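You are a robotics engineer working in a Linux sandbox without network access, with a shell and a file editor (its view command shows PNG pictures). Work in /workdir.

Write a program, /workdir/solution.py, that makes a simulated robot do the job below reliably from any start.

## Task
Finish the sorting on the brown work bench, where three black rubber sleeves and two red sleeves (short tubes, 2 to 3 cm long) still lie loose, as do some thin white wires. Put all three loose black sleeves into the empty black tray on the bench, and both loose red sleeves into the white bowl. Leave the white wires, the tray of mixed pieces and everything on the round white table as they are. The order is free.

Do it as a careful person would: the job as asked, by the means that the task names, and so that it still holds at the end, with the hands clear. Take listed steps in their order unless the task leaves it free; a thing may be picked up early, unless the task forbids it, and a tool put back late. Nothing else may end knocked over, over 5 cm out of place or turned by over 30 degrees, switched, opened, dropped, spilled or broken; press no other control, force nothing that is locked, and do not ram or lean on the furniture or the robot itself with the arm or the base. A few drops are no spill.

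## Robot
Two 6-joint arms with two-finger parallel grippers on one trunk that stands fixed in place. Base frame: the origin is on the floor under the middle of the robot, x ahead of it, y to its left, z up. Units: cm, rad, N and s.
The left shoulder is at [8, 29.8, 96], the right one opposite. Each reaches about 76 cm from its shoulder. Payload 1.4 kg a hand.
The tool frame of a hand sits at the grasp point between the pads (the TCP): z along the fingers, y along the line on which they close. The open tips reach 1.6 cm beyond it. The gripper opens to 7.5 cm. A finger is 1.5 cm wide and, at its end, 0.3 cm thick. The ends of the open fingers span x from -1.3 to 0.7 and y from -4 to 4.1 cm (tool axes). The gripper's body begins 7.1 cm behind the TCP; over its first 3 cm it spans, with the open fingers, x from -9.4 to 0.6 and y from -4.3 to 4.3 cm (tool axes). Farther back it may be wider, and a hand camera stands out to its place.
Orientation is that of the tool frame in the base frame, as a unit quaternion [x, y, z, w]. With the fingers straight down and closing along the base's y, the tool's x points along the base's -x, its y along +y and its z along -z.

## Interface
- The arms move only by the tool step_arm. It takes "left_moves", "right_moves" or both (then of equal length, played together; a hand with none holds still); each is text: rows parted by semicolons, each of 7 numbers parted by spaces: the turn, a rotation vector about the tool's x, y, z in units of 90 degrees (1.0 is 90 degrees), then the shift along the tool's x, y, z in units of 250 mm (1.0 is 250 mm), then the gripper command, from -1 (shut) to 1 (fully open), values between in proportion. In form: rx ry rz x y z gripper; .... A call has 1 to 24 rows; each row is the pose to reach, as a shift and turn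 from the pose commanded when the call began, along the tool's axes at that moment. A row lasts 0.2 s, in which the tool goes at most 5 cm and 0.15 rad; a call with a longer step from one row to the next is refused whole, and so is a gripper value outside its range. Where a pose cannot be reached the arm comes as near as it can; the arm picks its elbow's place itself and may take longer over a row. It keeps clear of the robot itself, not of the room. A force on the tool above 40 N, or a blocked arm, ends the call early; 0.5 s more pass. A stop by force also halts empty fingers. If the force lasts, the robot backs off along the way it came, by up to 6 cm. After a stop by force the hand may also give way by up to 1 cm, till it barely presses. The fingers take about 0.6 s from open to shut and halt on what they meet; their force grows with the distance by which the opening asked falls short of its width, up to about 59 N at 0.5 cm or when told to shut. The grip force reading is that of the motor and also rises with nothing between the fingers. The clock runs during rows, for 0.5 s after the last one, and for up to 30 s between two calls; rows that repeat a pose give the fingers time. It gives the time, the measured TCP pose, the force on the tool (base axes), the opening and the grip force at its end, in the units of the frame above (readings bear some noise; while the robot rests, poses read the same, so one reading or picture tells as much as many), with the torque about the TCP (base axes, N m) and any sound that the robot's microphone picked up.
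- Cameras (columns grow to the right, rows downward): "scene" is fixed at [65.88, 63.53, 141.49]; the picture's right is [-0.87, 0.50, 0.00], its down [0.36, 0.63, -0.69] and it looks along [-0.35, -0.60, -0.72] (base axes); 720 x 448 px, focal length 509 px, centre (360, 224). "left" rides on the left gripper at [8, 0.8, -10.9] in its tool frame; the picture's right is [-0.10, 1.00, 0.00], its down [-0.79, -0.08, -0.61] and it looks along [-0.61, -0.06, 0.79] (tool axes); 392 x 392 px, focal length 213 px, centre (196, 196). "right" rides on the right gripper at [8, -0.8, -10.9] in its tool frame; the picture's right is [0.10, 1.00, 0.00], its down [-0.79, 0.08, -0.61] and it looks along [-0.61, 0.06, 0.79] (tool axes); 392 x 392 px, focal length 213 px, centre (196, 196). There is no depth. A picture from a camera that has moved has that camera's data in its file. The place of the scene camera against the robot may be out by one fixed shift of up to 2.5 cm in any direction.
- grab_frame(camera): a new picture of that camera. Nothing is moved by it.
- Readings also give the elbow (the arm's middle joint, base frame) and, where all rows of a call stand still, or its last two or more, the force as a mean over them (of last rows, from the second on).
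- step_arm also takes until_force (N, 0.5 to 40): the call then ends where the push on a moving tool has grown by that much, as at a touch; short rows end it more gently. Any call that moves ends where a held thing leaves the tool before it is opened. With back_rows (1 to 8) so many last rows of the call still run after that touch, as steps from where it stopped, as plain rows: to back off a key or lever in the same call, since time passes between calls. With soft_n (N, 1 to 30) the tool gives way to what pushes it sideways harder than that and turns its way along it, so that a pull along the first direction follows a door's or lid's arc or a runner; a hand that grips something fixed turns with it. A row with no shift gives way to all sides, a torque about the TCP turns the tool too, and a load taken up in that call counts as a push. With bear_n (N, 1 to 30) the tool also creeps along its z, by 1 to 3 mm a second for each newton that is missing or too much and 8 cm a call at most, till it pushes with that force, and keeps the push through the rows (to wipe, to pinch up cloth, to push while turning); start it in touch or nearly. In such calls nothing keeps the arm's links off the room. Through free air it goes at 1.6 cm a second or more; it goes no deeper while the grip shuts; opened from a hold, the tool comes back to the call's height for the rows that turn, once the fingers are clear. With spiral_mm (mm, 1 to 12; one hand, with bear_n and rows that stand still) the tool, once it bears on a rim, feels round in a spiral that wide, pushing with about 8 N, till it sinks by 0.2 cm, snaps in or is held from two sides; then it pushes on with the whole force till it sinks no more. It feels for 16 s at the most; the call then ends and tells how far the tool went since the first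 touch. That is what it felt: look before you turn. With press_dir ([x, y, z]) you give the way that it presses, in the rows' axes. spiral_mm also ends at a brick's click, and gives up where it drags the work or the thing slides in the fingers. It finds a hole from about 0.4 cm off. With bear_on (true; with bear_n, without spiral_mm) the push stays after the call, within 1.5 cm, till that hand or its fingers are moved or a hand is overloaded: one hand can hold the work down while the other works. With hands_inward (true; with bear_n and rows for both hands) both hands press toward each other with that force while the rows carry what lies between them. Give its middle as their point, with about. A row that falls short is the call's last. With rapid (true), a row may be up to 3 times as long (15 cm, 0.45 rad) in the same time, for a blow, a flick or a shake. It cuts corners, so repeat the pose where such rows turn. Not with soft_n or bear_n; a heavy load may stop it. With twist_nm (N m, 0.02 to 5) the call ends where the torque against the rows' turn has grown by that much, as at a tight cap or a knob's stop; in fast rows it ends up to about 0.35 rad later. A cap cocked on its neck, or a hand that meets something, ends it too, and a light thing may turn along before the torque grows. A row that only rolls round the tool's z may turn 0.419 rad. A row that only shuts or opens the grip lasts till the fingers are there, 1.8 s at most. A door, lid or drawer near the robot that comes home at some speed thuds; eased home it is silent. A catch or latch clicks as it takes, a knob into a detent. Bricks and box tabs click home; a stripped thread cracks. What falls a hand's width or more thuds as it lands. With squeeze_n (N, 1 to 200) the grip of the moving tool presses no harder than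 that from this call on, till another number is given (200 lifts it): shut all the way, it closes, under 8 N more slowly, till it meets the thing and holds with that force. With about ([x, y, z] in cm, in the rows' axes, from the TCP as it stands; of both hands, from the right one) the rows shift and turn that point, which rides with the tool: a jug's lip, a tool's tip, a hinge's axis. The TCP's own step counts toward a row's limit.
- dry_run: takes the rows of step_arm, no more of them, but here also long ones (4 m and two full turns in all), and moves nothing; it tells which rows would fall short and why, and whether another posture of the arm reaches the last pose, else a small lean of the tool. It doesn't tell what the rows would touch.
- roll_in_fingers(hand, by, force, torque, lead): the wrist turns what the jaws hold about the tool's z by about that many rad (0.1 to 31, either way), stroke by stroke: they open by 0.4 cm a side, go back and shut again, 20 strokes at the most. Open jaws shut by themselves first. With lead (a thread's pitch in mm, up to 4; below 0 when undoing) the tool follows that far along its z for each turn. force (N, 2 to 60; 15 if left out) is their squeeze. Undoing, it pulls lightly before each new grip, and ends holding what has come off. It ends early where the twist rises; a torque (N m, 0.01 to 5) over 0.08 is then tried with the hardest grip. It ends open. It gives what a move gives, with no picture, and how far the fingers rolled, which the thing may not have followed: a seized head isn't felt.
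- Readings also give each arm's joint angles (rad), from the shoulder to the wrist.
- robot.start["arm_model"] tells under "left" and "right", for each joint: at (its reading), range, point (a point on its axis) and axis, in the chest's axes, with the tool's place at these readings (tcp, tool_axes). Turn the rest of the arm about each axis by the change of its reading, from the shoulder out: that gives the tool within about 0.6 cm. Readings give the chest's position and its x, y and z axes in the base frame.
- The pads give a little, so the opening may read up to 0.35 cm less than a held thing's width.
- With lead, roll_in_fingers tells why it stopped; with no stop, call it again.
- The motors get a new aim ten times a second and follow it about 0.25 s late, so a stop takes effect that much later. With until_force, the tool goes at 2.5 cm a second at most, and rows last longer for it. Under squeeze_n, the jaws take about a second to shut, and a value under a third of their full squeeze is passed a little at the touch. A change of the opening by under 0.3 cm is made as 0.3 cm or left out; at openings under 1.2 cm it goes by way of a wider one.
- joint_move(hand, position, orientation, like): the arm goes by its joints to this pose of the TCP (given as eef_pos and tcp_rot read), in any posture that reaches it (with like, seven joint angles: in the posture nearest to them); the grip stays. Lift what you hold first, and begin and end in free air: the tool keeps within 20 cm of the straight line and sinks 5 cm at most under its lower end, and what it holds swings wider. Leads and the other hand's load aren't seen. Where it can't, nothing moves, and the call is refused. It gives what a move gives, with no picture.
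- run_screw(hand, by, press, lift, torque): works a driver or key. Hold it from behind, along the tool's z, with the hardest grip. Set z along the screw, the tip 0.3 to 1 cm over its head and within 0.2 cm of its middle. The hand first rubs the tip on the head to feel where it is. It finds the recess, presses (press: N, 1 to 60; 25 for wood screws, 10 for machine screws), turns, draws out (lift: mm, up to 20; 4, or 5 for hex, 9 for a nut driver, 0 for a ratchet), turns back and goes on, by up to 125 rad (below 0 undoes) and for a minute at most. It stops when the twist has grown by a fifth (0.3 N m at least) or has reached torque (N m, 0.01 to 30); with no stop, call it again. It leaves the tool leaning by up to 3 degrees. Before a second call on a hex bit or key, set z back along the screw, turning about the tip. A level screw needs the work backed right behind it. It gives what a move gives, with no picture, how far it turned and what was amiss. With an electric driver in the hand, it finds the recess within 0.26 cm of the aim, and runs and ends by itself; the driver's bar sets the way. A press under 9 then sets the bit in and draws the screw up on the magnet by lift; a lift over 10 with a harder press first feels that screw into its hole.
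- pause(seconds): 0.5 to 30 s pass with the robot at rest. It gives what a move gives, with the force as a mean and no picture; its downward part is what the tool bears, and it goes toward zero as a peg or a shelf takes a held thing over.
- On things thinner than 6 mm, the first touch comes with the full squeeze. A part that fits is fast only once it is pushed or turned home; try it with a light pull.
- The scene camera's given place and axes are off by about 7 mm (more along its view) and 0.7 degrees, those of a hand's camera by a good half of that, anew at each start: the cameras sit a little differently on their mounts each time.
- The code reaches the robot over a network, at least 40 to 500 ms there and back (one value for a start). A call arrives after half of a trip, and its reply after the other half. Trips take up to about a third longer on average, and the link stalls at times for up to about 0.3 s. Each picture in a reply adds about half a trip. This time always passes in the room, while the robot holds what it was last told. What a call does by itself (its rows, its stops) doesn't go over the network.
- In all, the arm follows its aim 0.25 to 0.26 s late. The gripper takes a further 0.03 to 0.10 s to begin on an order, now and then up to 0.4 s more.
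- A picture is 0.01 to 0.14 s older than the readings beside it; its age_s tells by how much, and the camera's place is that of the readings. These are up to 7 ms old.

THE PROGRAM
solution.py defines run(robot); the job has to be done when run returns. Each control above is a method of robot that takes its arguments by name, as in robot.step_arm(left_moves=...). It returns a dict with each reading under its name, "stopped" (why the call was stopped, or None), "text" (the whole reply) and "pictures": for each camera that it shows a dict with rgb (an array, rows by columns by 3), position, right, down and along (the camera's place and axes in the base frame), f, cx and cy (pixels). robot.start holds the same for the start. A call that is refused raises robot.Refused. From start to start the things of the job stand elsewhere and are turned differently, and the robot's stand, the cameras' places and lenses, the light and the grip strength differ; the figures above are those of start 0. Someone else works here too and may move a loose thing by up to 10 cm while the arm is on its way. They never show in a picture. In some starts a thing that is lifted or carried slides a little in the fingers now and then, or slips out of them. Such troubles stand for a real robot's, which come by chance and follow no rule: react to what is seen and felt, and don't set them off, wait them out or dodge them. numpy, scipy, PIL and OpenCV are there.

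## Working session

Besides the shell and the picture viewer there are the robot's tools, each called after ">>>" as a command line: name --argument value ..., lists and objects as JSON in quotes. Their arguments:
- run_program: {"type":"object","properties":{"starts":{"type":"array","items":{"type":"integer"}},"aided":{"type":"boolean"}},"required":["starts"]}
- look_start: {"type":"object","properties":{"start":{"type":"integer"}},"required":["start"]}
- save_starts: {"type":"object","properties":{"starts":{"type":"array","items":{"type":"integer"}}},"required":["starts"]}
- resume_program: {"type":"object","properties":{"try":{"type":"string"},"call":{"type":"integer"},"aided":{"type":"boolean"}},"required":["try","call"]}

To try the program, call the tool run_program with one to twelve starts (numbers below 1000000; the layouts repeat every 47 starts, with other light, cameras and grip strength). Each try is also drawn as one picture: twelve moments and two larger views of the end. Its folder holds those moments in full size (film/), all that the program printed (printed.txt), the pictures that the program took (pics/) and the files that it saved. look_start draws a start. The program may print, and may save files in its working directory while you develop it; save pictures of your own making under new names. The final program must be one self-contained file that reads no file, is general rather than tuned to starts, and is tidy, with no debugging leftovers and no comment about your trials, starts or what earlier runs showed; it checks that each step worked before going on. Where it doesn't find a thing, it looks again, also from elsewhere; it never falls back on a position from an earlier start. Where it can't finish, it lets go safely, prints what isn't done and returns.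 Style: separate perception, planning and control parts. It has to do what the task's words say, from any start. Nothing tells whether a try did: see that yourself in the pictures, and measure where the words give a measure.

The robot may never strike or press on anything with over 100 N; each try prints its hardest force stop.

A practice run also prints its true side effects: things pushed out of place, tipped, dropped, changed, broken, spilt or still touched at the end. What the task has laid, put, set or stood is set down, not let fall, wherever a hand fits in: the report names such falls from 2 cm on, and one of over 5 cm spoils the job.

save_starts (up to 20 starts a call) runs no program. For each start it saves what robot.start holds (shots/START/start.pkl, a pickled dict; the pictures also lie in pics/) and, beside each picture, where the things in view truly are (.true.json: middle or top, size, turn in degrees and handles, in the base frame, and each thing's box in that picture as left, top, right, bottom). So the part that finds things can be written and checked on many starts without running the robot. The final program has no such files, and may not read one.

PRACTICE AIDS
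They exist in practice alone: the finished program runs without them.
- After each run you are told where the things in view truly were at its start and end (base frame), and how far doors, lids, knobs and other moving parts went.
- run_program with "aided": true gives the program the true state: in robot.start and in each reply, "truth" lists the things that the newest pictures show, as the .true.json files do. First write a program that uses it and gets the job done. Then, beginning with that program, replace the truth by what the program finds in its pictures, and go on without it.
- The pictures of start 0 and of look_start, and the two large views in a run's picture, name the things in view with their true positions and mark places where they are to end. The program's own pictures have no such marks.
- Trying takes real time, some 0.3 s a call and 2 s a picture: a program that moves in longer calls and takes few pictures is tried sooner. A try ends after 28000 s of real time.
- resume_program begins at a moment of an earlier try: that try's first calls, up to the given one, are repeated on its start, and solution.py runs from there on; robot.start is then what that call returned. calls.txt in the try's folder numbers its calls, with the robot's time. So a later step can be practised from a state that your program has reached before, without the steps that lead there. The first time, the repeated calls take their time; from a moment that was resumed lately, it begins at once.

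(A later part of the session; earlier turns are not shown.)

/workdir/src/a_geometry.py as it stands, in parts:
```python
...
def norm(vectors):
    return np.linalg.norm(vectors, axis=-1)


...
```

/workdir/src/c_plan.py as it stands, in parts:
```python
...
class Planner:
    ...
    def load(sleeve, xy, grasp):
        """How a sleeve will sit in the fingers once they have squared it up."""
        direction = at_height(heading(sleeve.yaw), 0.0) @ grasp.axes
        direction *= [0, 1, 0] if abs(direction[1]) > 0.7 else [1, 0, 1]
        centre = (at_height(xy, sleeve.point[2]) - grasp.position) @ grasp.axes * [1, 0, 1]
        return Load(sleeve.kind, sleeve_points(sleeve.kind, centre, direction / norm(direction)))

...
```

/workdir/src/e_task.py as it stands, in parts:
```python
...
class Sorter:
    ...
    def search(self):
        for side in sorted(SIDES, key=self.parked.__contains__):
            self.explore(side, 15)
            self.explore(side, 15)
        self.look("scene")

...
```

```bash
cd /workdir && cat src/b1_detect.py
```

```text
# ---------------------------------------------------------------------------------------------
# Perception: finding things in one picture
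# ---------------------------------------------------------------------------------------------

MIN_SLEEVE = {"black": 0.6, "red": 0.52}
MIN_VESSEL = 0.6


@dataclass
class Camera:
    position: np.ndarray
    axes: np.ndarray
    focal: float
    centre: np.ndarray

    def depth(self, points):
        return (points - self.position) @ self.axes[:, 2]

    def project(self, points):
        local = (points - self.position[..., None, :]) @ self.axes
        return local[..., :2] / np.maximum(local[..., 2:], 0.5) * self.focal + self.centre

    def on_plane(self, pixels, z):
        rays = at_height((pixels - self.centre) / self.focal, 1.0) @ self.axes.T
        return self.position + rays * (z - self.position[2]) / np.minimum(rays[..., 2:], -1e-3)


@dataclass
class Sighting:
    kind: str
    pixel: np.ndarray
    yaw: float
    score: float


def in_work_area(points):
    return ((points[..., :2] > WORK_AREA[0]) & (points[..., :2] < WORK_AREA[1])).all(-1)


def climb(score, poses, steps):
    """Refine the best of some poses (x, y, yaw) on ever finer grids."""
    for step in steps:
        best = poses[score(poses, step[0]).argmax()]
        poses = best + grid(*[np.arange(-2, 3)] * 3) * [step[0], step[0], step[1]] / 2
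    scores = score(poses, steps[-1][0])
    return poses[scores.argmax()], scores.max()


class Picture:
    """A camera frame, with masks of what is clear of the arms, and free of vessels as well."""

    def __init__(self, rgb, camera):
        self.camera = camera
        colour = cv2.GaussianBlur(np.asarray(rgb, np.float32), (0, 0), 0.8) + 6
        self.red, self.green, self.blue = colour.transpose(2, 0, 1)
        self.warmth = np.log(2 * self.red / (self.green + self.blue))
        self.light = np.log(self.blue)
        self.clear, self.free = np.ones((2, *self.light.shape), np.uint8)

    def _hide(self, corners, margin, masks):
        corners = corners[self.camera.depth(corners) > 1]
        if len(corners):
            hull = cv2.convexHull(self.camera.project(corners).round().astype(np.int32))
            for mask in masks:
                cv2.fillConvexPoly(mask, hull, 0)
                cv2.polylines(mask, [hull], True, 0, 2 * margin)

    def hide_limb(self, corners, margin):
        self._hide(corners, margin, (self.clear, self.free))

    def sample(self, image, points):
        pixels = self.camera.project(points)
        return map_coordinates(image, [pixels[..., 1], pixels[..., 0]], np.float32, order=1)

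    def shows(self, points):
        """Whether a sleeve at each of the points would be plain to see."""
        around = points[:, None] + at_height(grid([-1.8, 0, 1.8], [-1.8, 0, 1.8]), 0.0)
        rays = self.camera.position - points
        return ((self.sample(self.free, around).min(-1) > 0.9) & (rays[:, 2] > 0.4 * norm(rays))
                & (self.camera.focal > 3.8 * self.camera.depth(points)))

    def _sighting(self, kind, pose, score):
        pixel = self.camera.project(at_height([pose[:2]], sighted_height(kind)))[0]
        return Sighting(kind, pixel, pose[2], score)

    def find_vessel(self, kind, near=None):
        """Fit a rim: the bowl is brighter than the bench, a tray greyer.

        The empty tray is told from the one of mixed pieces by its smooth inside. Most of a rim
        must be in view, but from overhead an arc of the bowl is enough.
        """
        shape, z = VESSELS[kind], sighted_height(kind)
        feature = self.light / 0.4 if kind == "bowl" else -self.warmth / 0.12
        rough = np.abs(self.light - cv2.medianBlur(self.light, 5)) > 0.07
        unlike = (rough | (self.warmth > np.median(self.warmth[self.free > 0]) + 0.05)) * 1.0
        middle = grid(np.linspace(-4.5, 4.5, 8), np.linspace(-4.5, 4.5, 8))

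        def score(poses, reach):
            inner, outer = (placed(shape.outline(d), poses, z) for d in (-reach, reach))
            seen = self.sample(self.free, inner) * self.sample(self.free, outer)
            edge = np.tanh(self.sample(feature, inner) - self.sample(feature, outer))
            clutter = self.sample(unlike * self.free, placed(middle, poses, z)).mean(-1)
            if kind == "mixed":
                clutter = 2 * np.maximum(0.3 - clutter, 0)
            overhead = (norm(poses[:, :2] - self.camera.position[:2]) < 12) & (kind == "bowl")
            share = np.maximum(seen.mean(-1), np.where(overhead, 0.45, 0.7))
            return (edge * seen).mean(-1) / share - clutter

        low, high = WORK_AREA + [[10, -9], [0, 9]] if near is None else (near - 14, near + 14)
        poses = grid(np.arange(low[0], high[0], 1.4), np.arange(low[1], high[1], 1.4),
                     np.arange(0, np.pi / 2, 0.175) if shape.straight else [0])
        pose, quality = climb(score, poses, [(1.1, 0.14), (0.6, 0.07), (0.35, 0.035), (0.3, 0.02)])
        return self._sighting(kind, pose, quality), pose

    def hide_vessel(self, kind, pose):
        shape = VESSELS[kind]
        levels = [(shape.profile[0][0] + 1, 0), (-0.5, shape.height / 2), (0.2, shape.height)]
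        self._hide(np.vstack([placed(shape.outline(grow), pose, BENCH_Z + height)
                              for grow, height in levels]), 1, (self.free,))

    def find_small_things(self):
        """Sightings of sleeves and of single wires, and the pixels of all wires."""
        rows, columns = np.indices(self.free.shape)
        places = self.camera.on_plane(np.dstack([columns, rows]), BENCH_Z)
        bench = in_work_area(places) & (self.free > 0)
        if not bench.any():
            return [], np.zeros((0, 2))

        def contrast(image, low, high):
            """Excess over the bench around, which itself varies only from low to high."""
            offset = image - np.median(image[bench])
            levels = np.interp(offset * self.free, (low, high), (0.5, 255)).astype(np.uint8)
            return offset - low - cv2.medianBlur(levels, 51) * (high - low) / 255

        grey, bright = -contrast(self.warmth, -0.1, 0.05), contrast(self.light, -0.45, 1.5)
        redness = (self.red - 1.8 * self.green + 0.8 * self.blue) / np.exp(self.light - bright)
        redness = contrast(redness, -1.0, 1.0) * np.interp(self.red, (170, 235), (1, 3))
        red = np.clip((redness - 0.15) / 0.4, 0, 1)
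        black = np.clip((grey - 0.05) / 0.14, 0, 1)
        pixels_per_cm = self.camera.focal / norm(places - self.camera.position)
        white = np.clip((bright - np.interp(pixels_per_cm, (5, 10), (0.55, 1.0))) / 0.3, 0, 1)
        wires, litter = self._find_wires((bright > 0.45) & (grey > 0.08) & bench)
        return (self._find_sleeves("black", black * (1 - white), black, bench)
                + self._find_sleeves("red", red, np.maximum(red, white), bench) + wires), litter

    def _silhouette(self, kind, poses, along, across, margin):
        """Points on the silhouettes of lying sleeves, given as fractions of their half sizes."""
        centres = at_height(poses[:, :2], sighted_height(kind))
        axes = at_height(heading(poses[:, 2]), 0.0)
        sight = centres - self.camera.position
        sight /= norm(sight)[:, None]
        side = np.cross(axes, sight)
        sine = norm(side)[:, None]
        side /= sine
        bulge = RADIUS[kind] * np.sqrt(np.abs(1 - sine ** 2) * (1 - across ** 2))
        lengthwise = along * (LENGTH[kind] / 2 * sine + bulge + margin)
        return (centres[:, None] + lengthwise[..., None] * np.cross(sight, side)[:, None]
                + (across * (RADIUS[kind] + margin))[:, None] * side[:, None])

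    def _find_sleeves(self, kind, colour, not_bench, bench):
        inside = grid(np.linspace(-0.88, 0.88, 7), [-0.75, -0.25, 0.25, 0.75]).T
        spread = np.linspace(-0.75, 0.75, 5)
        around = np.vstack([grid([-1, 1], spread, [0.12, 0.3, 0.55]),
                            grid(spread, [-1, 1], [0.12, 0.3, 0.55])]).T
        colour, not_bench = colour * self.free, np.where(self.free, not_bench, 0.4)

        def score(poses, _):
            return (self.sample(colour, self._silhouette(kind, poses, *inside, 0)).mean(-1)
                    - self.sample(not_bench, self._silhouette(kind, poses, *around)).mean(-1))

        blobs = cv2.GaussianBlur(colour, (0, 0), 2) - cv2.GaussianBlur(not_bench, (0, 0), 14)
        peaks = (blobs == cv2.dilate(blobs, np.ones((11, 11)))) & (blobs > 0.3) & bench
        seeds = np.argwhere(peaks)[np.argsort(-blobs[peaks])[:40], ::-1]
        nearby = grid(np.arange(-1.2, 1.3, 0.4), np.arange(-1.2, 1.3, 0.4), np.arange(0, 3.1, 0.39))
        fits = [climb(score, nearby + [x, y, 0], [(0.35, 0.35), (0.16, 0.16), (0.06, 0.06)])
                for x, y, _ in self.camera.on_plane(seeds, sighted_height(kind))]
        kept = []
        for pose, quality in sorted(fits, key=lambda fit: -fit[1]):
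            clear = self.sample(self.clear, self._silhouette(kind, pose[None], *around))
            if (clear.mean() > 0.9 and quality > MIN_SLEEVE[kind]
                    and all(norm(pose[:2] - other[:2]) > 1.5 for other, _ in kept)):
                kept.append((pose, quality))
        return [self._sighting(kind, pose, quality) for pose, quality in kept]

    def _find_wires(self, mask):
        count, labels, stats, _ = cv2.connectedComponentsWithStats(mask.astype(np.uint8))
        thickness = cv2.distanceTransform(mask.astype(np.uint8), cv2.DIST_L2, 3)
        wires, litter = [], [np.zeros((0, 2))]
        for label in np.flatnonzero(stats[1:count, cv2.CC_STAT_AREA] > 12) + 1:
            blob = labels == label
            pixels = np.argwhere(blob)[:, ::-1]
            points = self.camera.on_plane(pixels, sighted_height("wire"))
            middle = points.mean(0)
            axes = np.linalg.eigh(np.cov(points[:, :2].T))[1]
            local = (points - middle)[:, :2] @ axes
            width, length = np.ptp(local, axis=0)
            radius = (thickness[blob].max() - 1) * self.camera.depth(middle) / self.camera.focal
            if length < 3.5 or radius > 0.4:
                continue
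            litter.append(pixels[::3])
            if abs(length - LENGTH["wire"]) < 0.7 and width < 1.3 and self.shows(points).all():
                centre = middle[:2] + axes[:, 1] * (local[:, 1].min() + length / 2)
                wires.append(self._sighting("wire", [*centre, 0.0], 1.0))
        return wires, np.vstack(litter)


def camera_shift(mount, frames):
    """How far a hand camera sits from its given place, judged by the outline of the fingers.

    frames holds pictures of the empty hand with their openings; the shift is in camera axes.
    """
    edges = [((0.48, 0.25, 1.6), (0.53, 0.72, -1.16), 8, 1),
             ((0.53, 0.72, -1.16), (0.57, 1.96, -4.2), 12, 1),
             ((0.45, 0.05, 1.6), (-0.79, 0.0, 1.6), 4, -1),
             ((-0.79, 0.0, 1.6), (-4.58, 0.18, -2.8), 14, -1)]
    points = np.vstack([np.linspace(a, b, count) for a, b, count, _ in edges])
    outward = np.vstack([[(0, sense, 0)] * count for _, _, count, sense in edges])
    pictures = [Picture(rgb, mount) for rgb, _ in frames]
    features = [np.log(picture.red) + picture.warmth for picture in pictures]

    def score(shifts, reach):
        total = 0
        for feature, (_, opening) in zip(features, frames):
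            for mirror in ([1, 1, 1], [1, -1, 1]):
                rims = [(points + outward * d + [0, opening / 2, 0]) * mirror
                        for d in (reach, -reach)]
                pixels = mount.project(np.array(rims)[:, None] - (shifts @ mount.axes.T)[:, None])
                beside, finger = map_coordinates(feature, [pixels[..., 1], pixels[..., 0]], order=1)
                total = total + np.tanh((beside - finger) / 0.8).mean(-1)
        return total

    across = np.arange(-1.35, 1.4, 0.15)
    shifts = grid(across, across, np.arange(-1.2, 1.3, 0.4))
    return climb(score, shifts, [(0.18, 0.4), (0.1, 0.2), (0.06, 0.1)])[0]
```

```bash
cd /workdir && cat src/b2_world.py; cat dev/hook_crowd.py; ls runs | tail -30
```

```text
# ---------------------------------------------------------------------------------------------
# Perception: one estimate of the robot's errors and of where the things lie
# ---------------------------------------------------------------------------------------------

@dataclass(eq=False)
class Thing:
    """Something seen at rest. Once it has moved, it is a new thing."""
    kind: str
    xy: np.ndarray
    yaw: float
    column: int
    vantages: list = field(default_factory=list)
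    missed: int = 0
    present: bool = True

    @property
    def seen(self):
        """From how many places it was seen; only what lies on the bench fits two of them."""
        return len(self.vantages)

    @property
    def pose(self):
        return np.array([*self.xy, self.yaw])

    @property
    def point(self):
        return at_height(self.xy, sighted_height(self.kind))

    def beyond_rim(self, points):
        """How far points lie outside this vessel, seen from above."""
        return VESSELS[self.kind].outside((points[..., :2] - self.xy) @ turn(2, self.yaw)[:2, :2])

    def rim(self, grow=0.0):
        return placed(VESSELS[self.kind].outline(grow), self.pose, sighted_height(self.kind))


@dataclass
class View:
    source: str
    posture: np.ndarray
    pixels: dict = field(default_factory=dict)
    litter: np.ndarray = None


class WorldModel:
    """Bundle adjustment over all pictures and touches.

    The scene camera has an unknown shift and turn. Each arm has unknown joint offsets, a shift,
    and a shift and turn of its camera on the hand.
    """

    SCENE_PRIOR = [1.5] * 3 + [0.012] * 3
    JOINT_PRIOR = [0.012, 0.012, 0.022, 0.075, 0.03, 0.05]
    ARM_PRIOR = JOINT_PRIOR + [0.3, 0.3, 0.4] + [0.08, 0.08, 0.3] + [0.008] * 3
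    PRIOR = np.array(SCENE_PRIOR + ARM_PRIOR * 2)
    ERRORS = {"scene": slice(0, 6), "left": slice(6, 21), "right": slice(21, 36)}
    SIGHTING_ERROR = {"black": 0.1, "red": 0.08, "wire": 0.18, "bowl": 0.2, "tray": 0.2,
                      "mixed": 0.6}
    JOINT_PLAY = np.array([0.003, 0.001, 0.0015, 0.003, 0.003, 0.003])
    TOUCH_ERROR = 0.12

    def __init__(self, start, arms):
        self.kinematics = {side: arm.kinematics for side, arm in arms.items()}
        self.mounts, self.home = {}, {}
        for source, data in start["pictures"].items():
            position = np.array(data["position"])
            axes = np.column_stack([data["right"], data["down"], data["along"]])
            if source in arms:
                kinematics = self.kinematics[source]
                tcp, tool = kinematics.forward(arms[source].posture)
                position, axes = tool.T @ (position - tcp), tool.T @ axes
                self.home[source] = kinematics.inverse(kinematics.base + [34, 0, 85],
                                                       hand_axes(0, 0, 0, 0))
            self.mounts[source] = Camera(position, axes, data["f"],
                                         np.array([data["cx"], data["cy"]]) - 0.5)
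        self.shifts = {source: np.zeros(3) for source in self.mounts}
        self.finger_frames = {side: [] for side in arms}
        self.errors = np.zeros(len(self.PRIOR))
        self.covariance = np.diag(self.PRIOR ** 2)
        self.things, self.views, self.touches = [], [], []
        self.wire_points = np.zeros((0, 3))

    def present(self, *kinds):
        return [t for t in self.things if t.present and (not kinds or t.kind in kinds)]

    def vessel(self, kind):
        return next(iter(self.present(kind)), None)

    def _shift(self, side, errors):
        """The joint offsets turn the hand, but leave it in place in the middle of its range."""
        forward, home = self.kinematics[side].forward, self.home[side]
        return errors[..., 6:9] + forward(home)[0] - forward(home + errors[..., :6])[0]

    def tool_pose(self, side, posture, errors=None):
        """Where the tool truly is when the motors read a posture."""
        errors = self.errors[self.ERRORS[side]] if errors is None else errors
        kinematics, posture = self.kinematics[side], posture + errors[..., :6]
        position, axes = kinematics.forward(posture + kinematics.sag(posture))
        return position + self._shift(side, errors), axes

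    def posture_for(self, side, position, axes):
        """What the motors must read for the tool to be truly at a pose."""
        errors = self.errors[self.ERRORS[side]]
        posture = self.kinematics[side].inverse(position - self._shift(side, errors), axes)
        return posture - self.kinematics[side].sag(posture) - errors[:6]

    def camera(self, source, posture, errors=None):
        errors = self.errors[self.ERRORS[source]] if errors is None else errors
        mount = self.mounts[source]
        position = mount.position + rotate(mount.axes, self.shifts[source] + errors[..., -6:-3])
        axes = small_turn(errors[..., -3:])
        if source in SIDES:
            tcp, tool = self.tool_pose(source, posture, errors)
            position, axes = tcp + rotate(tool @ axes, position), tool @ axes
        return Camera(position, axes @ mount.axes, mount.focal, mount.centre)

    def predict(self, view, things):
        """Pixels of things in a view, their derivatives by all unknowns, and their noise."""
        part, step = self.ERRORS[view.source], 1e-5
        errors = self.errors[part]
        camera = self.camera(view.source, view.posture)
        varied = self.camera(view.source, view.posture, errors + step * np.eye(len(errors)))
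        points = np.array([thing.point for thing in things])
        pixels = camera.project(points)
        slopes = np.zeros((len(things), 2, len(self.errors) + 2 * len(self.things)))
        slopes[:, :, part] = np.moveaxis(varied.project(points) - pixels, 0, -1) / step
        for axis, shift in enumerate(step * np.eye(3)[:2]):
            columns = [thing.column + axis for thing in things]
            moved = camera.project(points + shift)
            slopes[range(len(things)), :, columns] = (moved - pixels) / step
        blur = np.array([self.SIGHTING_ERROR[thing.kind] for thing in things])
        noise = np.hypot(0.5, blur * camera.focal / np.maximum(camera.depth(points), 1))
        slopes, noise = slopes.reshape(2 * len(things), -1), np.diag(np.repeat(noise, 2) ** 2)
        if view.source in SIDES:
            play = slopes[:, part][:, :6] * self.JOINT_PLAY
            noise += play @ play.T
        return pixels, slopes, noise

    def _residuals(self):
        """Weighted misfits with their derivatives; outliers count for little."""
        for view in self.views:
            if view.pixels:
                pixels, slopes, noise = self.predict(view, list(view.pixels))
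                misfit = np.array(list(view.pixels.values())) - pixels
                noise += np.diag(np.repeat(norm(misfit) / 3, 2) ** 2)
                weight = np.linalg.inv(np.linalg.cholesky(noise))
                yield weight @ misfit.ravel(), weight @ slopes
        for side, posture, point, z in self.touches:
            part, step = self.ERRORS[side], 1e-5
            tcp, tool = self.tool_pose(side, posture, self.errors[part] + step * np.eye(16, 15, -1))
            heights = (tcp + tool @ point)[:, 2]
            slopes = np.zeros((1, len(self.errors) + 2 * len(self.things)))
            slopes[0, part] = (heights[1:] - heights[0]) / step
            weight = 1 / np.hypot(self.TOUCH_ERROR, (z - heights[0]) / 2.5)
            yield (z - heights[:1]) * weight, slopes * weight

    def _solve(self):
        stiffness = np.concatenate([self.PRIOR ** -2, np.full(2 * len(self.things), 1e-3)])
        for _ in range(5):
            matrix = np.diag(stiffness)
            pull = -stiffness * np.pad(self.errors, (0, 2 * len(self.things)))
            for misfit, slopes in self._residuals():
                matrix += slopes.T @ slopes
                pull += slopes.T @ misfit
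            self.covariance = np.linalg.inv(matrix)
            change = self.covariance @ pull
            self.errors = self.errors + change[:len(self.errors)]
            for thing in self.things:
                thing.xy = thing.xy + change[thing.column:thing.column + 2]
            if change @ pull < 0.05:
                return

    def _match(self, view, sightings):
        """The jointly most likely pairing of known things with sightings."""
        camera = self.camera(view.source, view.posture)
        things = [thing for thing in self.present() if camera.depth(thing.point) > 3
                  and (np.abs(camera.project(thing.point) / camera.centre - 1) < 1.3).all()]
        if not things or not sightings:
            return {}
        expected, slopes, noise = self.predict(view, things)
        uncertainty = slopes @ self.covariance @ slopes.T + noise
        alike = np.array([[s.kind == thing.kind for s in sightings] for thing in things])
        pixels, each = np.array([s.pixel for s in sightings]), np.arange(len(things))

        def odds(mean, spread):
            own = spread.reshape(len(things), 2, len(things), 2)[each, :, each]
            misfit = pixels - mean[:, None]
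            distance = (misfit @ np.linalg.inv(own) * misfit).sum(-1)
            return 11 - (distance + np.log(np.linalg.det(own))[:, None]) / 2

        def grow(i, j):
            mean, spread, left, pairs, total = expected, uncertainty, alike.copy(), {}, 0
            gains = odds(mean, spread)
            while gains[i, j] > 0:
                pairs[things[i]], total = sightings[j], total + gains[i, j]
                left[i, :] = left[:, j] = False
                rows = slice(2 * i, 2 * i + 2)
                gain = spread[:, rows] @ np.linalg.inv(spread[rows, rows])
                mean = mean + (gain @ (pixels[j] - mean[i])).reshape(-1, 2)
                spread = spread - gain @ spread[rows]
                spread[rows, rows] = np.eye(2)
                gains = np.where(left, odds(mean, spread), -1)
                i, j = np.unravel_index(gains.argmax(), gains.shape)
            return total, pairs

        seeds = np.argwhere(alike & (odds(expected, uncertainty) > 0))
        return max((grow(*seed) for seed in seeds), key=lambda h: h[0], default=(0, {}))[1]

    def _hide_arm(self, picture, side, posture, opening, own):
        tcp, tool = self.tool_pose(side, posture)
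        for block in gripper_blocks(opening):
            picture.hide_limb(tcp + block.reshape(-1, 3) @ tool.T, 5)
        if own:
            picture.free[int(picture.free.shape[0] * 0.75):] = 0
            return
        bones = [*self.kinematics[side].joints(posture), tcp + tool @ [-4.4, 0, -11],
                 tcp + tool @ [7, 0, -12]]
        cube = grid(*[[-3.5, 3.5]] * 3)
        for a, b in zip(bones, bones[1:]):
            picture.hide_limb(np.vstack([a + cube, b + cube]), 2)

    def _detect(self, view, rgb, hands):
        picture = Picture(rgb, self.camera(view.source, view.posture))
        for side, (posture, opening) in hands.items():
            self._hide_arm(picture, side, posture, opening, side == view.source)
        sightings = []
        for kind in VESSELS:
            known = self.vessel(kind)
            sighting, pose = picture.find_vessel(kind, known and known.xy)
            if sighting.score > MIN_VESSEL:
                sightings.append(sighting)
                picture.hide_vessel(kind, pose)
            elif known:
                picture.hide_vessel(kind, known.pose)
        small, litter = picture.find_small_things()
        return picture, sightings + small, litter

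    def observe(self, source, rgb, hands):
        """Take in a frame; returns its picture and where it shows which things.

        hands gives each arm's posture and opening. The frame is read again for as long as it
        changes the idea of where its own camera is.
        """
        view = View(source, hands[source][0] if source in hands else None)
        self.views.append(view)
        if source in hands and hands[source][1] > 2 and len(self.finger_frames[source]) < 7:
            self.finger_frames[source].append((rgb, hands[source][1]))
            self.shifts[source] = camera_shift(self.mounts[source], self.finger_frames[source])
        for _ in range(3):
            picture, sightings, view.litter = self._detect(view, rgb, hands)
            pairs = self._match(view, sightings)
            view.pixels = {thing: sighting.pixel for thing, sighting in pairs.items()}
            self._solve()
            camera = self.camera(source, view.posture)
            if np.abs(camera.axes - picture.camera.axes).max() < 0.01:
                break
        for sighting in sightings:
            if not any(sighting is paired for paired in pairs.values()):
                pairs[self._add_thing(sighting, camera)] = sighting
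        for thing, sighting in pairs.items():
            view.pixels[thing] = sighting.pixel
            thing.yaw, thing.missed = sighting.yaw, 0
            if all(norm(camera.position - vantage) > 8 for vantage in thing.vantages):
                thing.vantages.append(camera.position)
        for thing in self.present(*LENGTH):
            if thing not in pairs and picture.shows(thing.point[None])[0]:
                thing.missed += 1
                thing.present = thing.missed < min(thing.seen, 2)
        self._solve()
        self.wire_points = self._locate_wires()
        camera = self.camera(source, view.posture)
        return picture, {thing: camera.on_plane(pixel, thing.point[2])[:2]
                         for thing, pixel in view.pixels.items()}

    def _add_thing(self, sighting, camera):
        xy = camera.on_plane(sighting.pixel, sighted_height(sighting.kind))[:2]
        for other in self.present(sighting.kind):
            if other.kind in VESSELS or norm(other.xy - xy) < 1.2:
                other.present = False
        column = len(self.errors) + 2 * len(self.things)
        self.things.append(Thing(sighting.kind, xy, sighting.yaw, column))
        return self.things[-1]

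    def note_touch(self, side, posture, point, z):
        """A point of the tool has met a level surface of known height."""
        self.touches.append((side, posture, point, z))
        self._solve()

    def _locate_wires(self):
        """Points at which two views agree on a wire; the scene camera counts as one view."""
        clouds = {}
        for number, view in enumerate(self.views):
            points = self.camera(view.source, view.posture).on_plane(view.litter,
                                                                     sighted_height("wire"))
            clouds.setdefault(number if view.source in SIDES else view.source, []).append(points)
        clouds = [np.vstack(parts) for parts in clouds.values()]
        cells = [cloud[:, :2].round() @ [1, 1j] for cloud in clouds]
        known, votes = np.unique(np.concatenate([np.unique(c) for c in cells]), return_counts=True)
        return np.vstack(clouds)[np.isin(np.concatenate(cells), known[votes > 1])]



# ---- dev: first drag the vessels right next to sleeves
_survey=Sorter.survey
def _crowd(S):
    _survey(S); W=S.world; rng=np.random.default_rng(int(S.robot.start['pictures']['scene']['rgb'].sum()))
    for name in ('bowl','tray'):
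        v=W.vessel(name); best=[]
        for sl in W.present(*JOB):
            if sl.seen<3: continue
            want=rng.uniform(0.6,2.6)
            for a in np.radians(range(0,360,10)):
                for d in np.arange(1,13,0.4):
                    sh=at_height(d*heading(a),0.0)
                    if abs(v.beyond_rim(sl.point-sh)-want)>0.3: continue
                    if v.beyond_rim(S.planner._litter(W.present(*JOB)).data-sh).min()<-0.6: continue
                    if any(v.beyond_rim(o.rim()-sh*f).min()<1.5 for f in (.5,1) for o in W.present(*VESSELS) if o is not v): continue
                    best.append((d,sh)); break
        opts=[]
        for d,sh in sorted(best,key=lambda b:b[0])[:12]:
            for side in SIDES:
                g=S.planner.rim_grip(side,v,sh,S.arms[side].posture)
                if g: opts.append((g.cost+d/3,side,sh))
        if opts:
            _,side,sh=min(opts,key=lambda o:o[0]); print('CROWD',name,sh); S.attempt(S.make_room,side,v,sh)
    S.movable={'bowl','tray'}
    print('CROWDED',[(t['name'],t['centre'],t['yaw']) for t in _truth() if 'sleeve' not in t['name'] and 'wire' not in t['name']])
Sorter.survey=_crowd
016_start57
016_start58
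016_start59
016_start60
016_start61
017_start20
017_start21
017_start22
017_start23
017_start24
017_start25
017_start26
017_start27
017_start28
017_start29
018_start21
018_start22
018_start26
019_start21
019_start26
019_start62
019_start63
020_start64
020_start67
020_start69
020_start70
020_start72
020_start74
020_start75
020_start76
```

```bash
cd /workdir && for d in runs/019_* runs/020_*; do echo "== $d"; grep -E "CROWD |ROOM| rim |drawn|onto rim|Setback" $d/out.txt | cut -c1-200; done
```

```text
== runs/019_start21
CROWD bowl [-6.2  -2.26  0.  ]
[33 t71] ROOM bowl [62.99 28.54] [-6.2  -2.26  0.  ] left [56.09 26.18 78.68] [ 0.19  0.07 -0.98] cost 0.2
   [46 t94] onto rim [ 0.05 -0.06 -0.26] TRUE at [48.5, 25.4, 72.4] in tool [ 2.05 -8.5   4.31]
   [48 t99] rim 0.41 16.7 ERR [0.02 0.13] yaw -34
   [56 t110] drawn ERR [-1.28 -0.23] yaw -34
Setback: the bowl did not follow the hand
CROWD tray [-11.62   2.05   0.  ]
[66 t121] ROOM tray [69.84 -5.03] [-11.62   2.05   0.  ] right [60.25 -5.57 77.22] [ 0.18  0.39 -0.9 ] cost 1.3
   [76 t141] onto rim [-0.3  -0.14  0.02] TRUE at [51.5, 3.9, 72.6] in tool [-6.69  9.94  6.46]
   [78 t146] rim 0.25 16.2 ERR [ 1.28 -5.07] yaw -29
   [86 t156] drawn ERR [ 0.66 -4.72] yaw -29
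Setback: the tray did not follow the hand
[207 t351] ROOM tray [57.51  1.74] [ 3.55 -0.63  0.  ] left [49.49  3.22 77.39] [ 0.15 -0.02 -0.99] cost 0.1
   [217 t372] onto rim [ 0.02 -0.07 -0.21] TRUE at [48.1, 4.2, 72.6] in tool [ 0.9  -2.26  4.26]
   [219 t377] rim 0.25 26.9 ERR [0.37 0.62] yaw 3
   [227 t388] drawn ERR [0.71 0.8 ] yaw 4
Setback: the tray did not follow the hand
[273 t458] ROOM bowl [57.92 26.67] [3.55 0.63 0.  ] left [50.68 25.81 78.68] [ 0.2   0.03 -0.98] cost 0.1
   [283 t478] onto rim [ 0.09  0.02 -0.28] TRUE at [48.5, 25.4, 72.4] in tool [-0.06 -3.51  5.38]
   [285 t483] rim 0.57 17.0 ERR [0.14 0.27] yaw -37
   [293 t493] drawn ERR [0.88 0.49] yaw -37
== runs/019_start26
CROWD bowl [-4.92  0.87  0.  ]
[35 t85] ROOM bowl [57.24 11.79] [-4.92  0.87  0.  ] left [50.09 13.16 78.68] [ 0.2  -0.03 -0.98] cost 0.2
   [46 t106] onto rim [ 0.  -0.  -0.2] TRUE at [43.3, 13.6, 72.4] in tool [-0.65 -7.84  4.61]
   [48 t111] rim 0.49 15.2 ERR [0.03 0.06] yaw -63
   [56 t123] drawn ERR [-0.9   0.43] yaw -61
Setback: the bowl did not follow the hand
CROWD tray [-2.2  0.   0. ]
[65 t134] ROOM tray [ 64.17 -23.77] [-2.2  0.   0. ] right [ 56.03 -24.07  77.39] [ 0.15  0.   -0.99] cost 0.2
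   [77 t157] onto rim [-0.06  0.   -0.18] TRUE at [46.8, -27.4, 72.6] in tool [3.15 9.85 3.07]
   [79 t162] rim 0.28 15.7 ERR [0.39 0.47] yaw 5
   [87 t174] drawn ERR [-0.61  0.47] yaw 5
Setback: the fingers shut on nothing
[297 t545] ROOM bowl [53.34 12.22] [ 3.55 -0.63  0.  ] left [46.25 13.91 78.68] [ 0.19 -0.04 -0.98] cost 0.2
   [310 t574] onto rim [ 0.04 -0.02 -0.3 ] TRUE at [43.4, 13.6, 72.4] in tool [-0.82 -3.93  5.29]
   [312 t579] rim 1.01 15.0 ERR [0.23 0.12] yaw -66
   [320 t590] drawn ERR [ 1.77 -0.01] yaw -66
Setback: the bowl did not follow the hand
== runs/019_start62
CROWD bowl [-6.5  -1.15  0.  ]
[34 t77] ROOM bowl [61.22  3.66] [-6.5  -1.15  0.  ] left [54.02  2.71 78.59] [ 0.24 -0.23 -0.94] cost 0.5
Setback: the bowl is not where it was
CROWD tray [-6.41  3.7   0.  ]
[47 t99] ROOM tray [ 65.96 -20.55] [-6.41  3.7   0.  ] right [ 57.57 -17.15  77.3 ] [ 0.26  0.17 -0.95] cost 0.6
   [61 t124] onto rim [ 0.01  0.09 -0.34] TRUE at [49.2, -10.9, 72.6] in tool [-0.37 10.9   2.88]
   [63 t130] rim 0.27 11.5 ERR [-0.8  -4.06] yaw -20
   [71 t141] drawn ERR [-2.01 -4.06] yaw -21
Setback: the tray did not follow the hand
== runs/019_start63
CROWD bowl [-8.83 -5.1   0.  ]
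[31 t66] ROOM bowl [62.55  7.5 ] [-8.83 -5.1   0.  ] left [55.75  4.92 78.59] [ 0.29 -0.17 -0.94] cost 0.8
   [44 t88] onto rim [-0.05 -0.02 -0.55] TRUE at [44.8, 0.2, 72.6] in tool [  1.12 -12.72   2.73]
   [46 t92] rim 1.04 13.3 ERR [ 0.13 -0.11] yaw -8
   [54 t102] drawn ERR [-1.1  -1.01] yaw -9
Setback: the bowl did not follow the hand
CROWD tray [-2.17 -0.38  0.  ]
[64 t112] ROOM tray [ 72.1  -16.74] [-2.17 -0.38  0.  ] right [ 63.93 -21.69  77.4 ] [ 0.19 -0.06 -0.98] cost 0.6
   [77 t133] onto rim [ 0.27  0.06 -0.22] TRUE at [59.0, -21.0, 72.6] in tool [-3.32  5.13  3.31]
   [79 t138] rim 0.27 13.8 ERR [ 3.48 -2.95] yaw -27
   [87 t149] drawn ERR [ 2.71 -3.14] yaw -27
Setback: the tray did not follow the hand
[248 t394] ROOM tray [ 67.24 -14.09] [3.12 1.8  0.  ] right [ 60.22 -18.22  77.4 ] [ 0.2  -0.05 -0.98] cost 0.4
   [260 t418] onto rim [ 0.04  0.05 -0.11] TRUE at [59.0, -21.0, 72.6] in tool [1.25 3.23 4.42]
   [262 t423] rim 0.27 13.8 ERR [ 0.61 -0.39] yaw -4
   [270 t433] drawn ERR [ 0.63 -0.09] yaw -4
== runs/020_start64
CROWD bowl [0.  4.6 0. ]
[32 t74] ROOM bowl [49.95 13.21] [0.  4.6 0. ] left [49.77 20.48 78.68] [ 0.   -0.2  -0.98] cost 0.2
   [44 t96] onto rim [ 0.04 -0.01 -0.18] TRUE at [50.5, 26.6, 72.4] in tool [-0.6   7.22  4.77]
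   [46 t101] rim 1.08 16.9 ERR [ 0.02 -0.01] yaw 80
   [54 t112] drawn ERR [-0.08  1.89] yaw 80
[211 t399] ROOM bowl [49.93 16.06] [-0. -4.  0.] left [49.86 23.33 78.68] [-0.   -0.2  -0.98] cost 0.2
   [224 t427] onto rim [ 0.06  0.02 -0.29] TRUE at [50.5, 26.6, 72.4] in tool [-0.47  4.36  5.24]
   [226 t432] rim 0.93 17.0 ERR [-0.18  0.04] yaw -83
   [234 t442] drawn ERR [ 0.12 -0.86] yaw -84
== runs/020_start67
CROWD bowl [-6.41 -3.7   0.  ]
[35 t77] ROOM bowl [68.24 33.27] [-6.41 -3.7   0.  ] left [61.62 30.26 78.64] [ 0.24 -0.04 -0.97] cost 0.3
Setback: the bowl is not where it was
[213 t414] ROOM bowl [62.39 27.02] [3.76 1.37 0.  ] left [55.5  24.66 78.68] [ 0.19  0.07 -0.98] cost 0.2
   [225 t446] onto rim [ 0.06 -0.04 -0.29] TRUE at [54.5, 24.2, 72.6] in tool [ 0.04 -2.31  5.43]
   [227 t450] rim 1.01 25.9 ERR [0.08 0.11] yaw -58
   [235 t461] drawn ERR [1.04 0.68] yaw -57
== runs/020_start69
CROWD tray [-10.2   0.    0. ]
[32 t71] ROOM tray [65.97 -3.29] [-10.2   0.    0. ] right [57.39 -4.19 77.22] [ 0.15  0.4  -0.9 ] cost 1.1
   [44 t86] onto rim [ 0.   -0.01 -0.17] TRUE at [45.9, 1.1, 72.6] in tool [-3.52 12.19  4.36]
   [46 t90] rim 0.27 14.0 ERR [ 0.8  -2.54] yaw -17
   [54 t100] drawn ERR [-0.8  -2.34] yaw -17
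Setback: the tray did not follow the hand
[136 t210] ROOM tray [56.64 -0.99] [3. 0. 0.] right [48.51 -1.66 77.35] [ 0.14  0.14 -0.98] cost 0.1
   [147 t225] onto rim [ 0.06  0.04 -0.17] TRUE at [45.9, 1.1, 72.6] in tool [-2.17  3.32  4.45]
   [149 t230] rim 0.26 23.9 ERR [ 0.23 -0.78] yaw -4
   [157 t240] drawn ERR [ 0.63 -1.38] yaw -4
== runs/020_start70
CROWD tray [-3.74  0.66  0.  ]
[35 t72] ROOM tray [ 70.76 -14.5 ] [-3.74  0.66  0.  ] right [ 62.67 -13.44  77.38] [ 0.19  0.25 -0.95] cost 0.9
   [44 t86] onto rim [-0.08  0.01 -0.03] TRUE at [57.0, -12.1, 72.6] in tool [-0.64 -6.45  3.7 ]
   [46 t90] rim 0.26 9.4 ERR [ 0.31 -0.34] yaw -4
   [54 t101] drawn ERR [-0.53  0.32] yaw -3
[135 t233] ROOM tray [ 67.61 -14.06] [ 2.95 -0.52  0.  ] right [ 59.47 -13.58  77.38] [ 0.17  0.26 -0.95] cost 0.5
   [145 t257] onto rim [ 0.04 -0.04 -0.14] TRUE at [57.0, -12.1, 72.6] in tool [ 0.11 -3.35  4.34]
   [147 t262] rim 0.26 24.1 ERR [ 0.15 -0.58] yaw -7
   [155 t272] drawn ERR [ 0.5 -0.7] yaw -7
== runs/020_start72
CROWD bowl [-7.2   6.04  0.  ]
[35 t83] ROOM bowl [63.84 -7.98] [-7.2   6.04  0.  ] right [57.91 -3.76 78.51] [ 0.4   0.19 -0.9 ] cost 0.9
   [46 t102] onto rim [-0.06 -0.03 -0.22] TRUE at [51.4, 5.5, 72.4] in tool [-1.05 11.93  4.4 ]
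   [48 t107] rim 0.39 15.9 ERR [-0.3  -0.07] yaw 4
   [56 t118] drawn ERR [-1.6   0.87] yaw 4
CROWD tray [-5.71  1.01  0.  ]
[58 t119] ROOM tray [ 60.71 -30.74] [-5.71  1.01  0.  ] right [ 52.74 -29.03  77.39] [ 0.15 -0.03 -0.99] cost 0.1
   [83 t152] onto rim [ 0.79 -0.43 -0.05] TRUE at [43.8, -34.5, 72.6] in tool [7.02 9.14 3.12]
   [85 t156] rim 0.25 17.6 ERR [-1.57 -7.75] yaw -1
   [93 t167] drawn ERR [-1.28 -9.65] yaw -12
Setback: the tray did not follow the hand
== runs/020_start74
CROWD bowl [-5.36  4.5   0.  ]
[36 t79] ROOM bowl [ 67.59 -13.2 ] [-5.36  4.5   0.  ] right [61.74 -8.88 78.51] [ 0.41  0.19 -0.9 ] cost 0.8
   [46 t93] onto rim [ 0.03 -0.   -0.04] TRUE at [58.8, -0.2, 72.4] in tool [-2.29  9.03  5.86]
   [48 t98] rim 0.94 15.2 ERR [-0.13 -0.02] yaw 83
   [56 t108] drawn ERR [-1.5   1.08] yaw 85
CROWD tray [-4.92  0.87  0.  ]
[59 t110] ROOM tray [ 64.27 -32.03] [-4.92  0.87  0.  ] right [ 55.92 -30.03  77.39] [ 0.15 -0.03 -0.99] cost 0.1
Setback: the tray is not where it was
== runs/020_start75
CROWD tray [-5.37 -3.1   0.  ]
[36 t82] ROOM tray [ 67.7  -27.12] [-5.37 -3.1   0.  ] right [ 59.41 -29.35  77.39] [ 0.15  0.03 -0.99] cost 1.0
   [46 t96] onto rim [ 0.07 -0.01 -0.08] TRUE at [53.9, -39.8, 72.6] in tool [-8.92 -8.39  3.52]
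   [48 t101] rim 0.26 16.5 ERR [ 1.48 -2.36] yaw -17
   [56 t111] drawn ERR [ 0.71 -2.96] yaw -16
Setback: the tray did not follow the hand
Setback: stopped in row 2 (right hand): the force on the tool passed its limit at 40 N (the readings are from after the stop); the commanded pose is now the measured one
Setback (none): lay aside
== runs/020_start76
CROWD bowl [-1.5  2.6  0. ]
[35 t80] ROOM bowl [58.83 32.39] [-1.5  2.6  0. ] left [54.2  38.01 78.68] [ 0.12 -0.16 -0.98] cost 0.2
   [47 t102] onto rim [ 0.   -0.1  -0.18] TRUE at [54.1, 44.0, 72.4] in tool [-3.63  5.98  5.05]
   [49 t107] rim 1.09 15.3 ERR [-0.04  0.05] yaw -13
   [57 t121] drawn ERR [-1.24  1.94] yaw -15
Setback: the bowl did not follow the hand
```

```bash
cd /workdir && cat dev/hook.py; cat dev/stat.py; cat dev/pics.py
```

```text
# ---- dev harness
import sys as _sys, pickle as _pickle, traceback as _tb, time as _time
_run=run
class _Rec:
    def __init__(s,robot):
        s._r=robot; s.start=robot.start; s.Refused=robot.Refused; s.log=[('start',{},robot.start)]
    def __getattr__(s,n):
        def f(**k):
            try: r=getattr(s._r,n)(**k)
            except s.Refused as e:
                s.log.append((n,k,str(e))); print('REFUSED',n,e); raise
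            s.log.append((n,k,r)); return r
        return f
def run(robot):
    np.set_printoptions(precision=2,suppress=True,linewidth=200)
    rec=_Rec(robot); old=_sys.stdout; _sys.stdout=open('out.txt','w'); globals()['REC']=rec
    try: _run(rec)
    except Exception: _tb.print_exc(file=_sys.stdout); _tb.print_exc(file=old)
    finally:
        _sys.stdout.close(); _sys.stdout=old
        _pickle.dump(rec.log,open('log.pkl','wb'))
def N(): return '[%d t%.0f]'%(len(REC.log)-1,[r for _,_,r in REC.log if isinstance(r,dict) and 'clock' in r][-1]['clock'])
def _truth(): 
    r=REC.log[-1][2]; return r.get('truth',[]) if isinstance(r,dict) else []
def TRUE(kind,xy,yaw):
    T=[t for t in _truth() if kind in t['name']]
    if not T: return ''
    t=min(T,key=lambda t:norm(xy-t['centre'][:2])); m=90 if kind=='tray' else 180
    return 'ERR %s yaw %.0f'%((xy-t['centre'][:2]).round(2),(np.degrees(yaw)-t['yaw']+m/2)%m-m/2)
def HELD(S,side):
    p,A=S.pose(side); T=[t for t in _truth() if 'sleeve' in t['name']]
    if not T: return ''
    t=min(T,key=lambda t:norm(p-t['centre'])); return 'TRUE at %s in tool %s'%(t['centre'],((t['centre']-p)@A).round(2))
import re,glob,sys,numpy as np
v=lambda s:np.array([float(x) for x in s.replace(',',' ').split()])
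for fn in sorted(sum((glob.glob(f'runs/{a}*/out.txt') for a in sys.argv[1:]),[])):
    o=[]
    for l in open(fn):
        if 'PICK' in l: cur=l.split()[3][0]+l.split()[-2][0].upper()+('(relay)' if 'True' in l else '')
        if l.strip().startswith('grasp'): g=re.search(r'cost (\S+)',l)[1]
        if 'tip height' in l: cur+=' g'+g+' h'+re.search(r'height (\S+)',l)[1]+('' if 'True' in l else '!NOTOUCH')
        m=re.search(r'TRUE at \[(.*?)\] in tool \[(.*?)\]',l)
        if m and 'lifted' in l: a=v(m[2])
        if m and '] down' in l: cur+=' s%.1f'%np.linalg.norm(v(m[2])-a)+'T'*('True' in l); z=v(m[1])[2]
        if m and '] open' in l: o.append(cur+' f%.1f'%(z-v(m[1])[2]))
        if not m and '] open' in l: o.append(cur)
        if 'Setback' in l or 'Traceback' in l or 'Not done' in l: o.append('!!'+l.strip()[:110])
    print(fn[5:-8],' | '.join(o))
import sys,cv2,glob,numpy as np
# pics.py ncols run:idx,idx ...
n=int(sys.argv[1]); ims=[]
for a in sys.argv[2:]:
    r,ix=a.split(':')
    for i in ix.split(','):
        f=glob.glob(f'runs/{r}/pics/{int(i):03d}_*.png')[0]
        im=cv2.resize(cv2.imread(f),(392,392)); cv2.putText(im,r[4:]+' '+i,(5,385),0,.7,(0,255,255),2); ims.append(im)
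while len(ims)%n: ims.append(0*ims[0])
cv2.imwrite('dev/m.png',np.vstack([np.hstack(ims[i:i+n]) for i in range(0,len(ims),n)]))
```

```bash
cd /workdir && cat > dev/kick.py <<'E'
import re,glob,pickle,numpy as np
from scipy.spatial.transform import Rotation as R
v=lambda s:np.array([float(x) for x in s.replace(',',' ').split()])
import sys
for d in sorted(sum((glob.glob(f'runs/{a}_*') for a in sys.argv[1:]),[])):
    L=open(d+'/out.txt').read().splitlines(); log=None
    for i,l in enumerate(L):
        if 'ROOM tray' in l:
            nxt=[x for x in L[i+1:] if '] rim' in x or 'ROOM' in x or 'PICK' in x][0]
            if '] rim' not in nxt: continue
            log=log or pickle.load(open(d+'/log.pkl','rb'))
            a=[v(x) for x in re.findall(r'\[([-\d. ]+)\]',l)]
            n=int(re.search(r'\[(\d+)',nxt)[1])
            def tr(k):
                T=[t for t in log[k][2].get('truth',[]) if 'tray' in t['name'] and 'mixed' not in t['name']]
                return min(T,key=lambda t:np.linalg.norm(a[0]-t['centre'][:2])) if T else None
            p=(a[2]+1.2*a[3])[:2]; t=tr(n-3); y=np.radians(t['yaw'])
            loc=(p-t['centre'][:2])@np.array([[np.cos(y),-np.sin(y)],[np.sin(y),np.cos(y)]])
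            print(d,n,'loc',loc.round(1),[(tr(k)['centre'],tr(k)['yaw']) for k in (n-10,n-2,n-1,n,n+8) if tr(k)],t['size'])
E
python3 dev/kick.py 019 020
```

```text
runs/019_start21 78 loc [-5.  8.] [([69.9, -5.1, 74.7], 58.0), ([69.9, -5.1, 74.7], 58.0), ([68.6, -0.1, 75.0], 85.0), ([68.6, -0.1, 75.0], 85.0), ([57.6, 1.6, 74.7], 85.0)] [16.2, 16.2, 5.5]
runs/019_start21 219 loc [1.  7.5] [([57.1, 1.5, 74.7], 85.0), ([57.1, 1.5, 74.7], 85.0), ([57.1, 1.1, 75.1], 82.0), ([57.1, 1.1, 75.1], 82.0), ([60.3, 0.3, 74.7], 81.0)] [16.2, 16.2, 5.5]
runs/019_start26 79 loc [0.2 7.9] [([64.1, -23.6, 74.7], 95.0), ([64.1, -23.6, 74.7], 95.0), ([63.7, -24.2, 75.0], 91.0), ([63.7, -24.2, 75.0], 91.0), ([62.5, -24.2, 74.7], 91.0)] [16.2, 16.2, 5.5]
runs/019_start62 63 loc [7.7 4.1] [([65.9, -20.4, 74.7], 129.0), ([65.9, -20.4, 74.7], 129.0), ([66.8, -16.4, 74.8], 151.0), ([66.8, -16.5, 75.0], 150.0), ([61.6, -12.8, 74.7], 151.0)] [16.2, 16.2, 5.5]
runs/019_start63 79 loc [-7.9 -5.3] [([72.1, -16.6, 74.7], -1.0), ([72.1, -16.6, 74.7], -1.0), ([68.7, -13.7, 75.1], 26.0), ([68.7, -13.7, 75.1], 26.0), ([67.3, -13.9, 74.7], 26.0)] [16.2, 16.2, 5.5]
runs/019_start63 262 loc [-8.1 -0.9] [([67.3, -13.9, 74.7], 26.0), ([67.3, -13.9, 74.7], 26.0), ([66.6, -13.7, 75.0], 30.0), ([66.6, -13.7, 75.0], 30.0), ([69.7, -12.2, 74.7], 30.0)] [16.2, 16.2, 5.5]
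runs/020_start69 46 loc [ 3.  -8.2] [([66.3, -3.2, 74.7], -107.0), ([66.3, -3.2, 74.7], -107.0), ([65.4, -0.7, 75.0], -91.0), ([65.3, -0.7, 75.0], -91.0), ([56.7, -0.9, 74.7], -91.0)] [16.2, 16.2, 5.5]
runs/020_start69 149 loc [ 0.9 -8. ] [([56.7, -0.7, 74.7], -91.0), ([56.7, -0.7, 74.7], -91.0), ([56.4, -0.2, 75.0], -88.0), ([56.4, -0.2, 75.0], -88.0), ([59.0, 0.4, 74.7], -88.0)] [16.2, 16.2, 5.5]
runs/020_start70 46 loc [ 0.3 -8.1] [([70.9, -14.7, 74.7], -103.0), ([70.9, -14.7, 74.7], -103.0), ([70.5, -14.2, 75.0], -99.0), ([70.5, -14.2, 75.0], -99.0), ([67.6, -14.2, 74.7], -100.0)] [16.2, 16.2, 5.5]
runs/020_start70 147 loc [ 0.5 -8.6] [([68.2, -14.3, 74.7], -100.0), ([68.2, -14.3, 74.7], -100.0), ([67.5, -13.4, 75.0], -95.0), ([67.5, -13.5, 75.0], -95.0), ([70.1, -13.9, 74.7], -95.0)] [16.2, 16.2, 5.5]
runs/020_start72 85 loc [-8.8 -7.1] [([63.1, -24.1, 78.6], -12.0), ([63.0, -24.3, 78.7], -14.0), ([62.3, -23.2, 79.3], -7.0), ([62.3, -23.2, 79.3], -7.0), ([56.3, -20.3, 74.7], 4.0)] [16.2, 16.2, 5.5]
runs/020_start75 48 loc [7.8 2.8] [([67.6, -27.1, 74.7], 176.0), ([67.6, -27.1, 74.7], 176.0), ([66.2, -24.8, 75.0], -167.0), ([66.2, -24.8, 75.0], -167.0), ([61.6, -27.3, 74.7], -168.0)] [16.2, 16.2, 5.5]
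```

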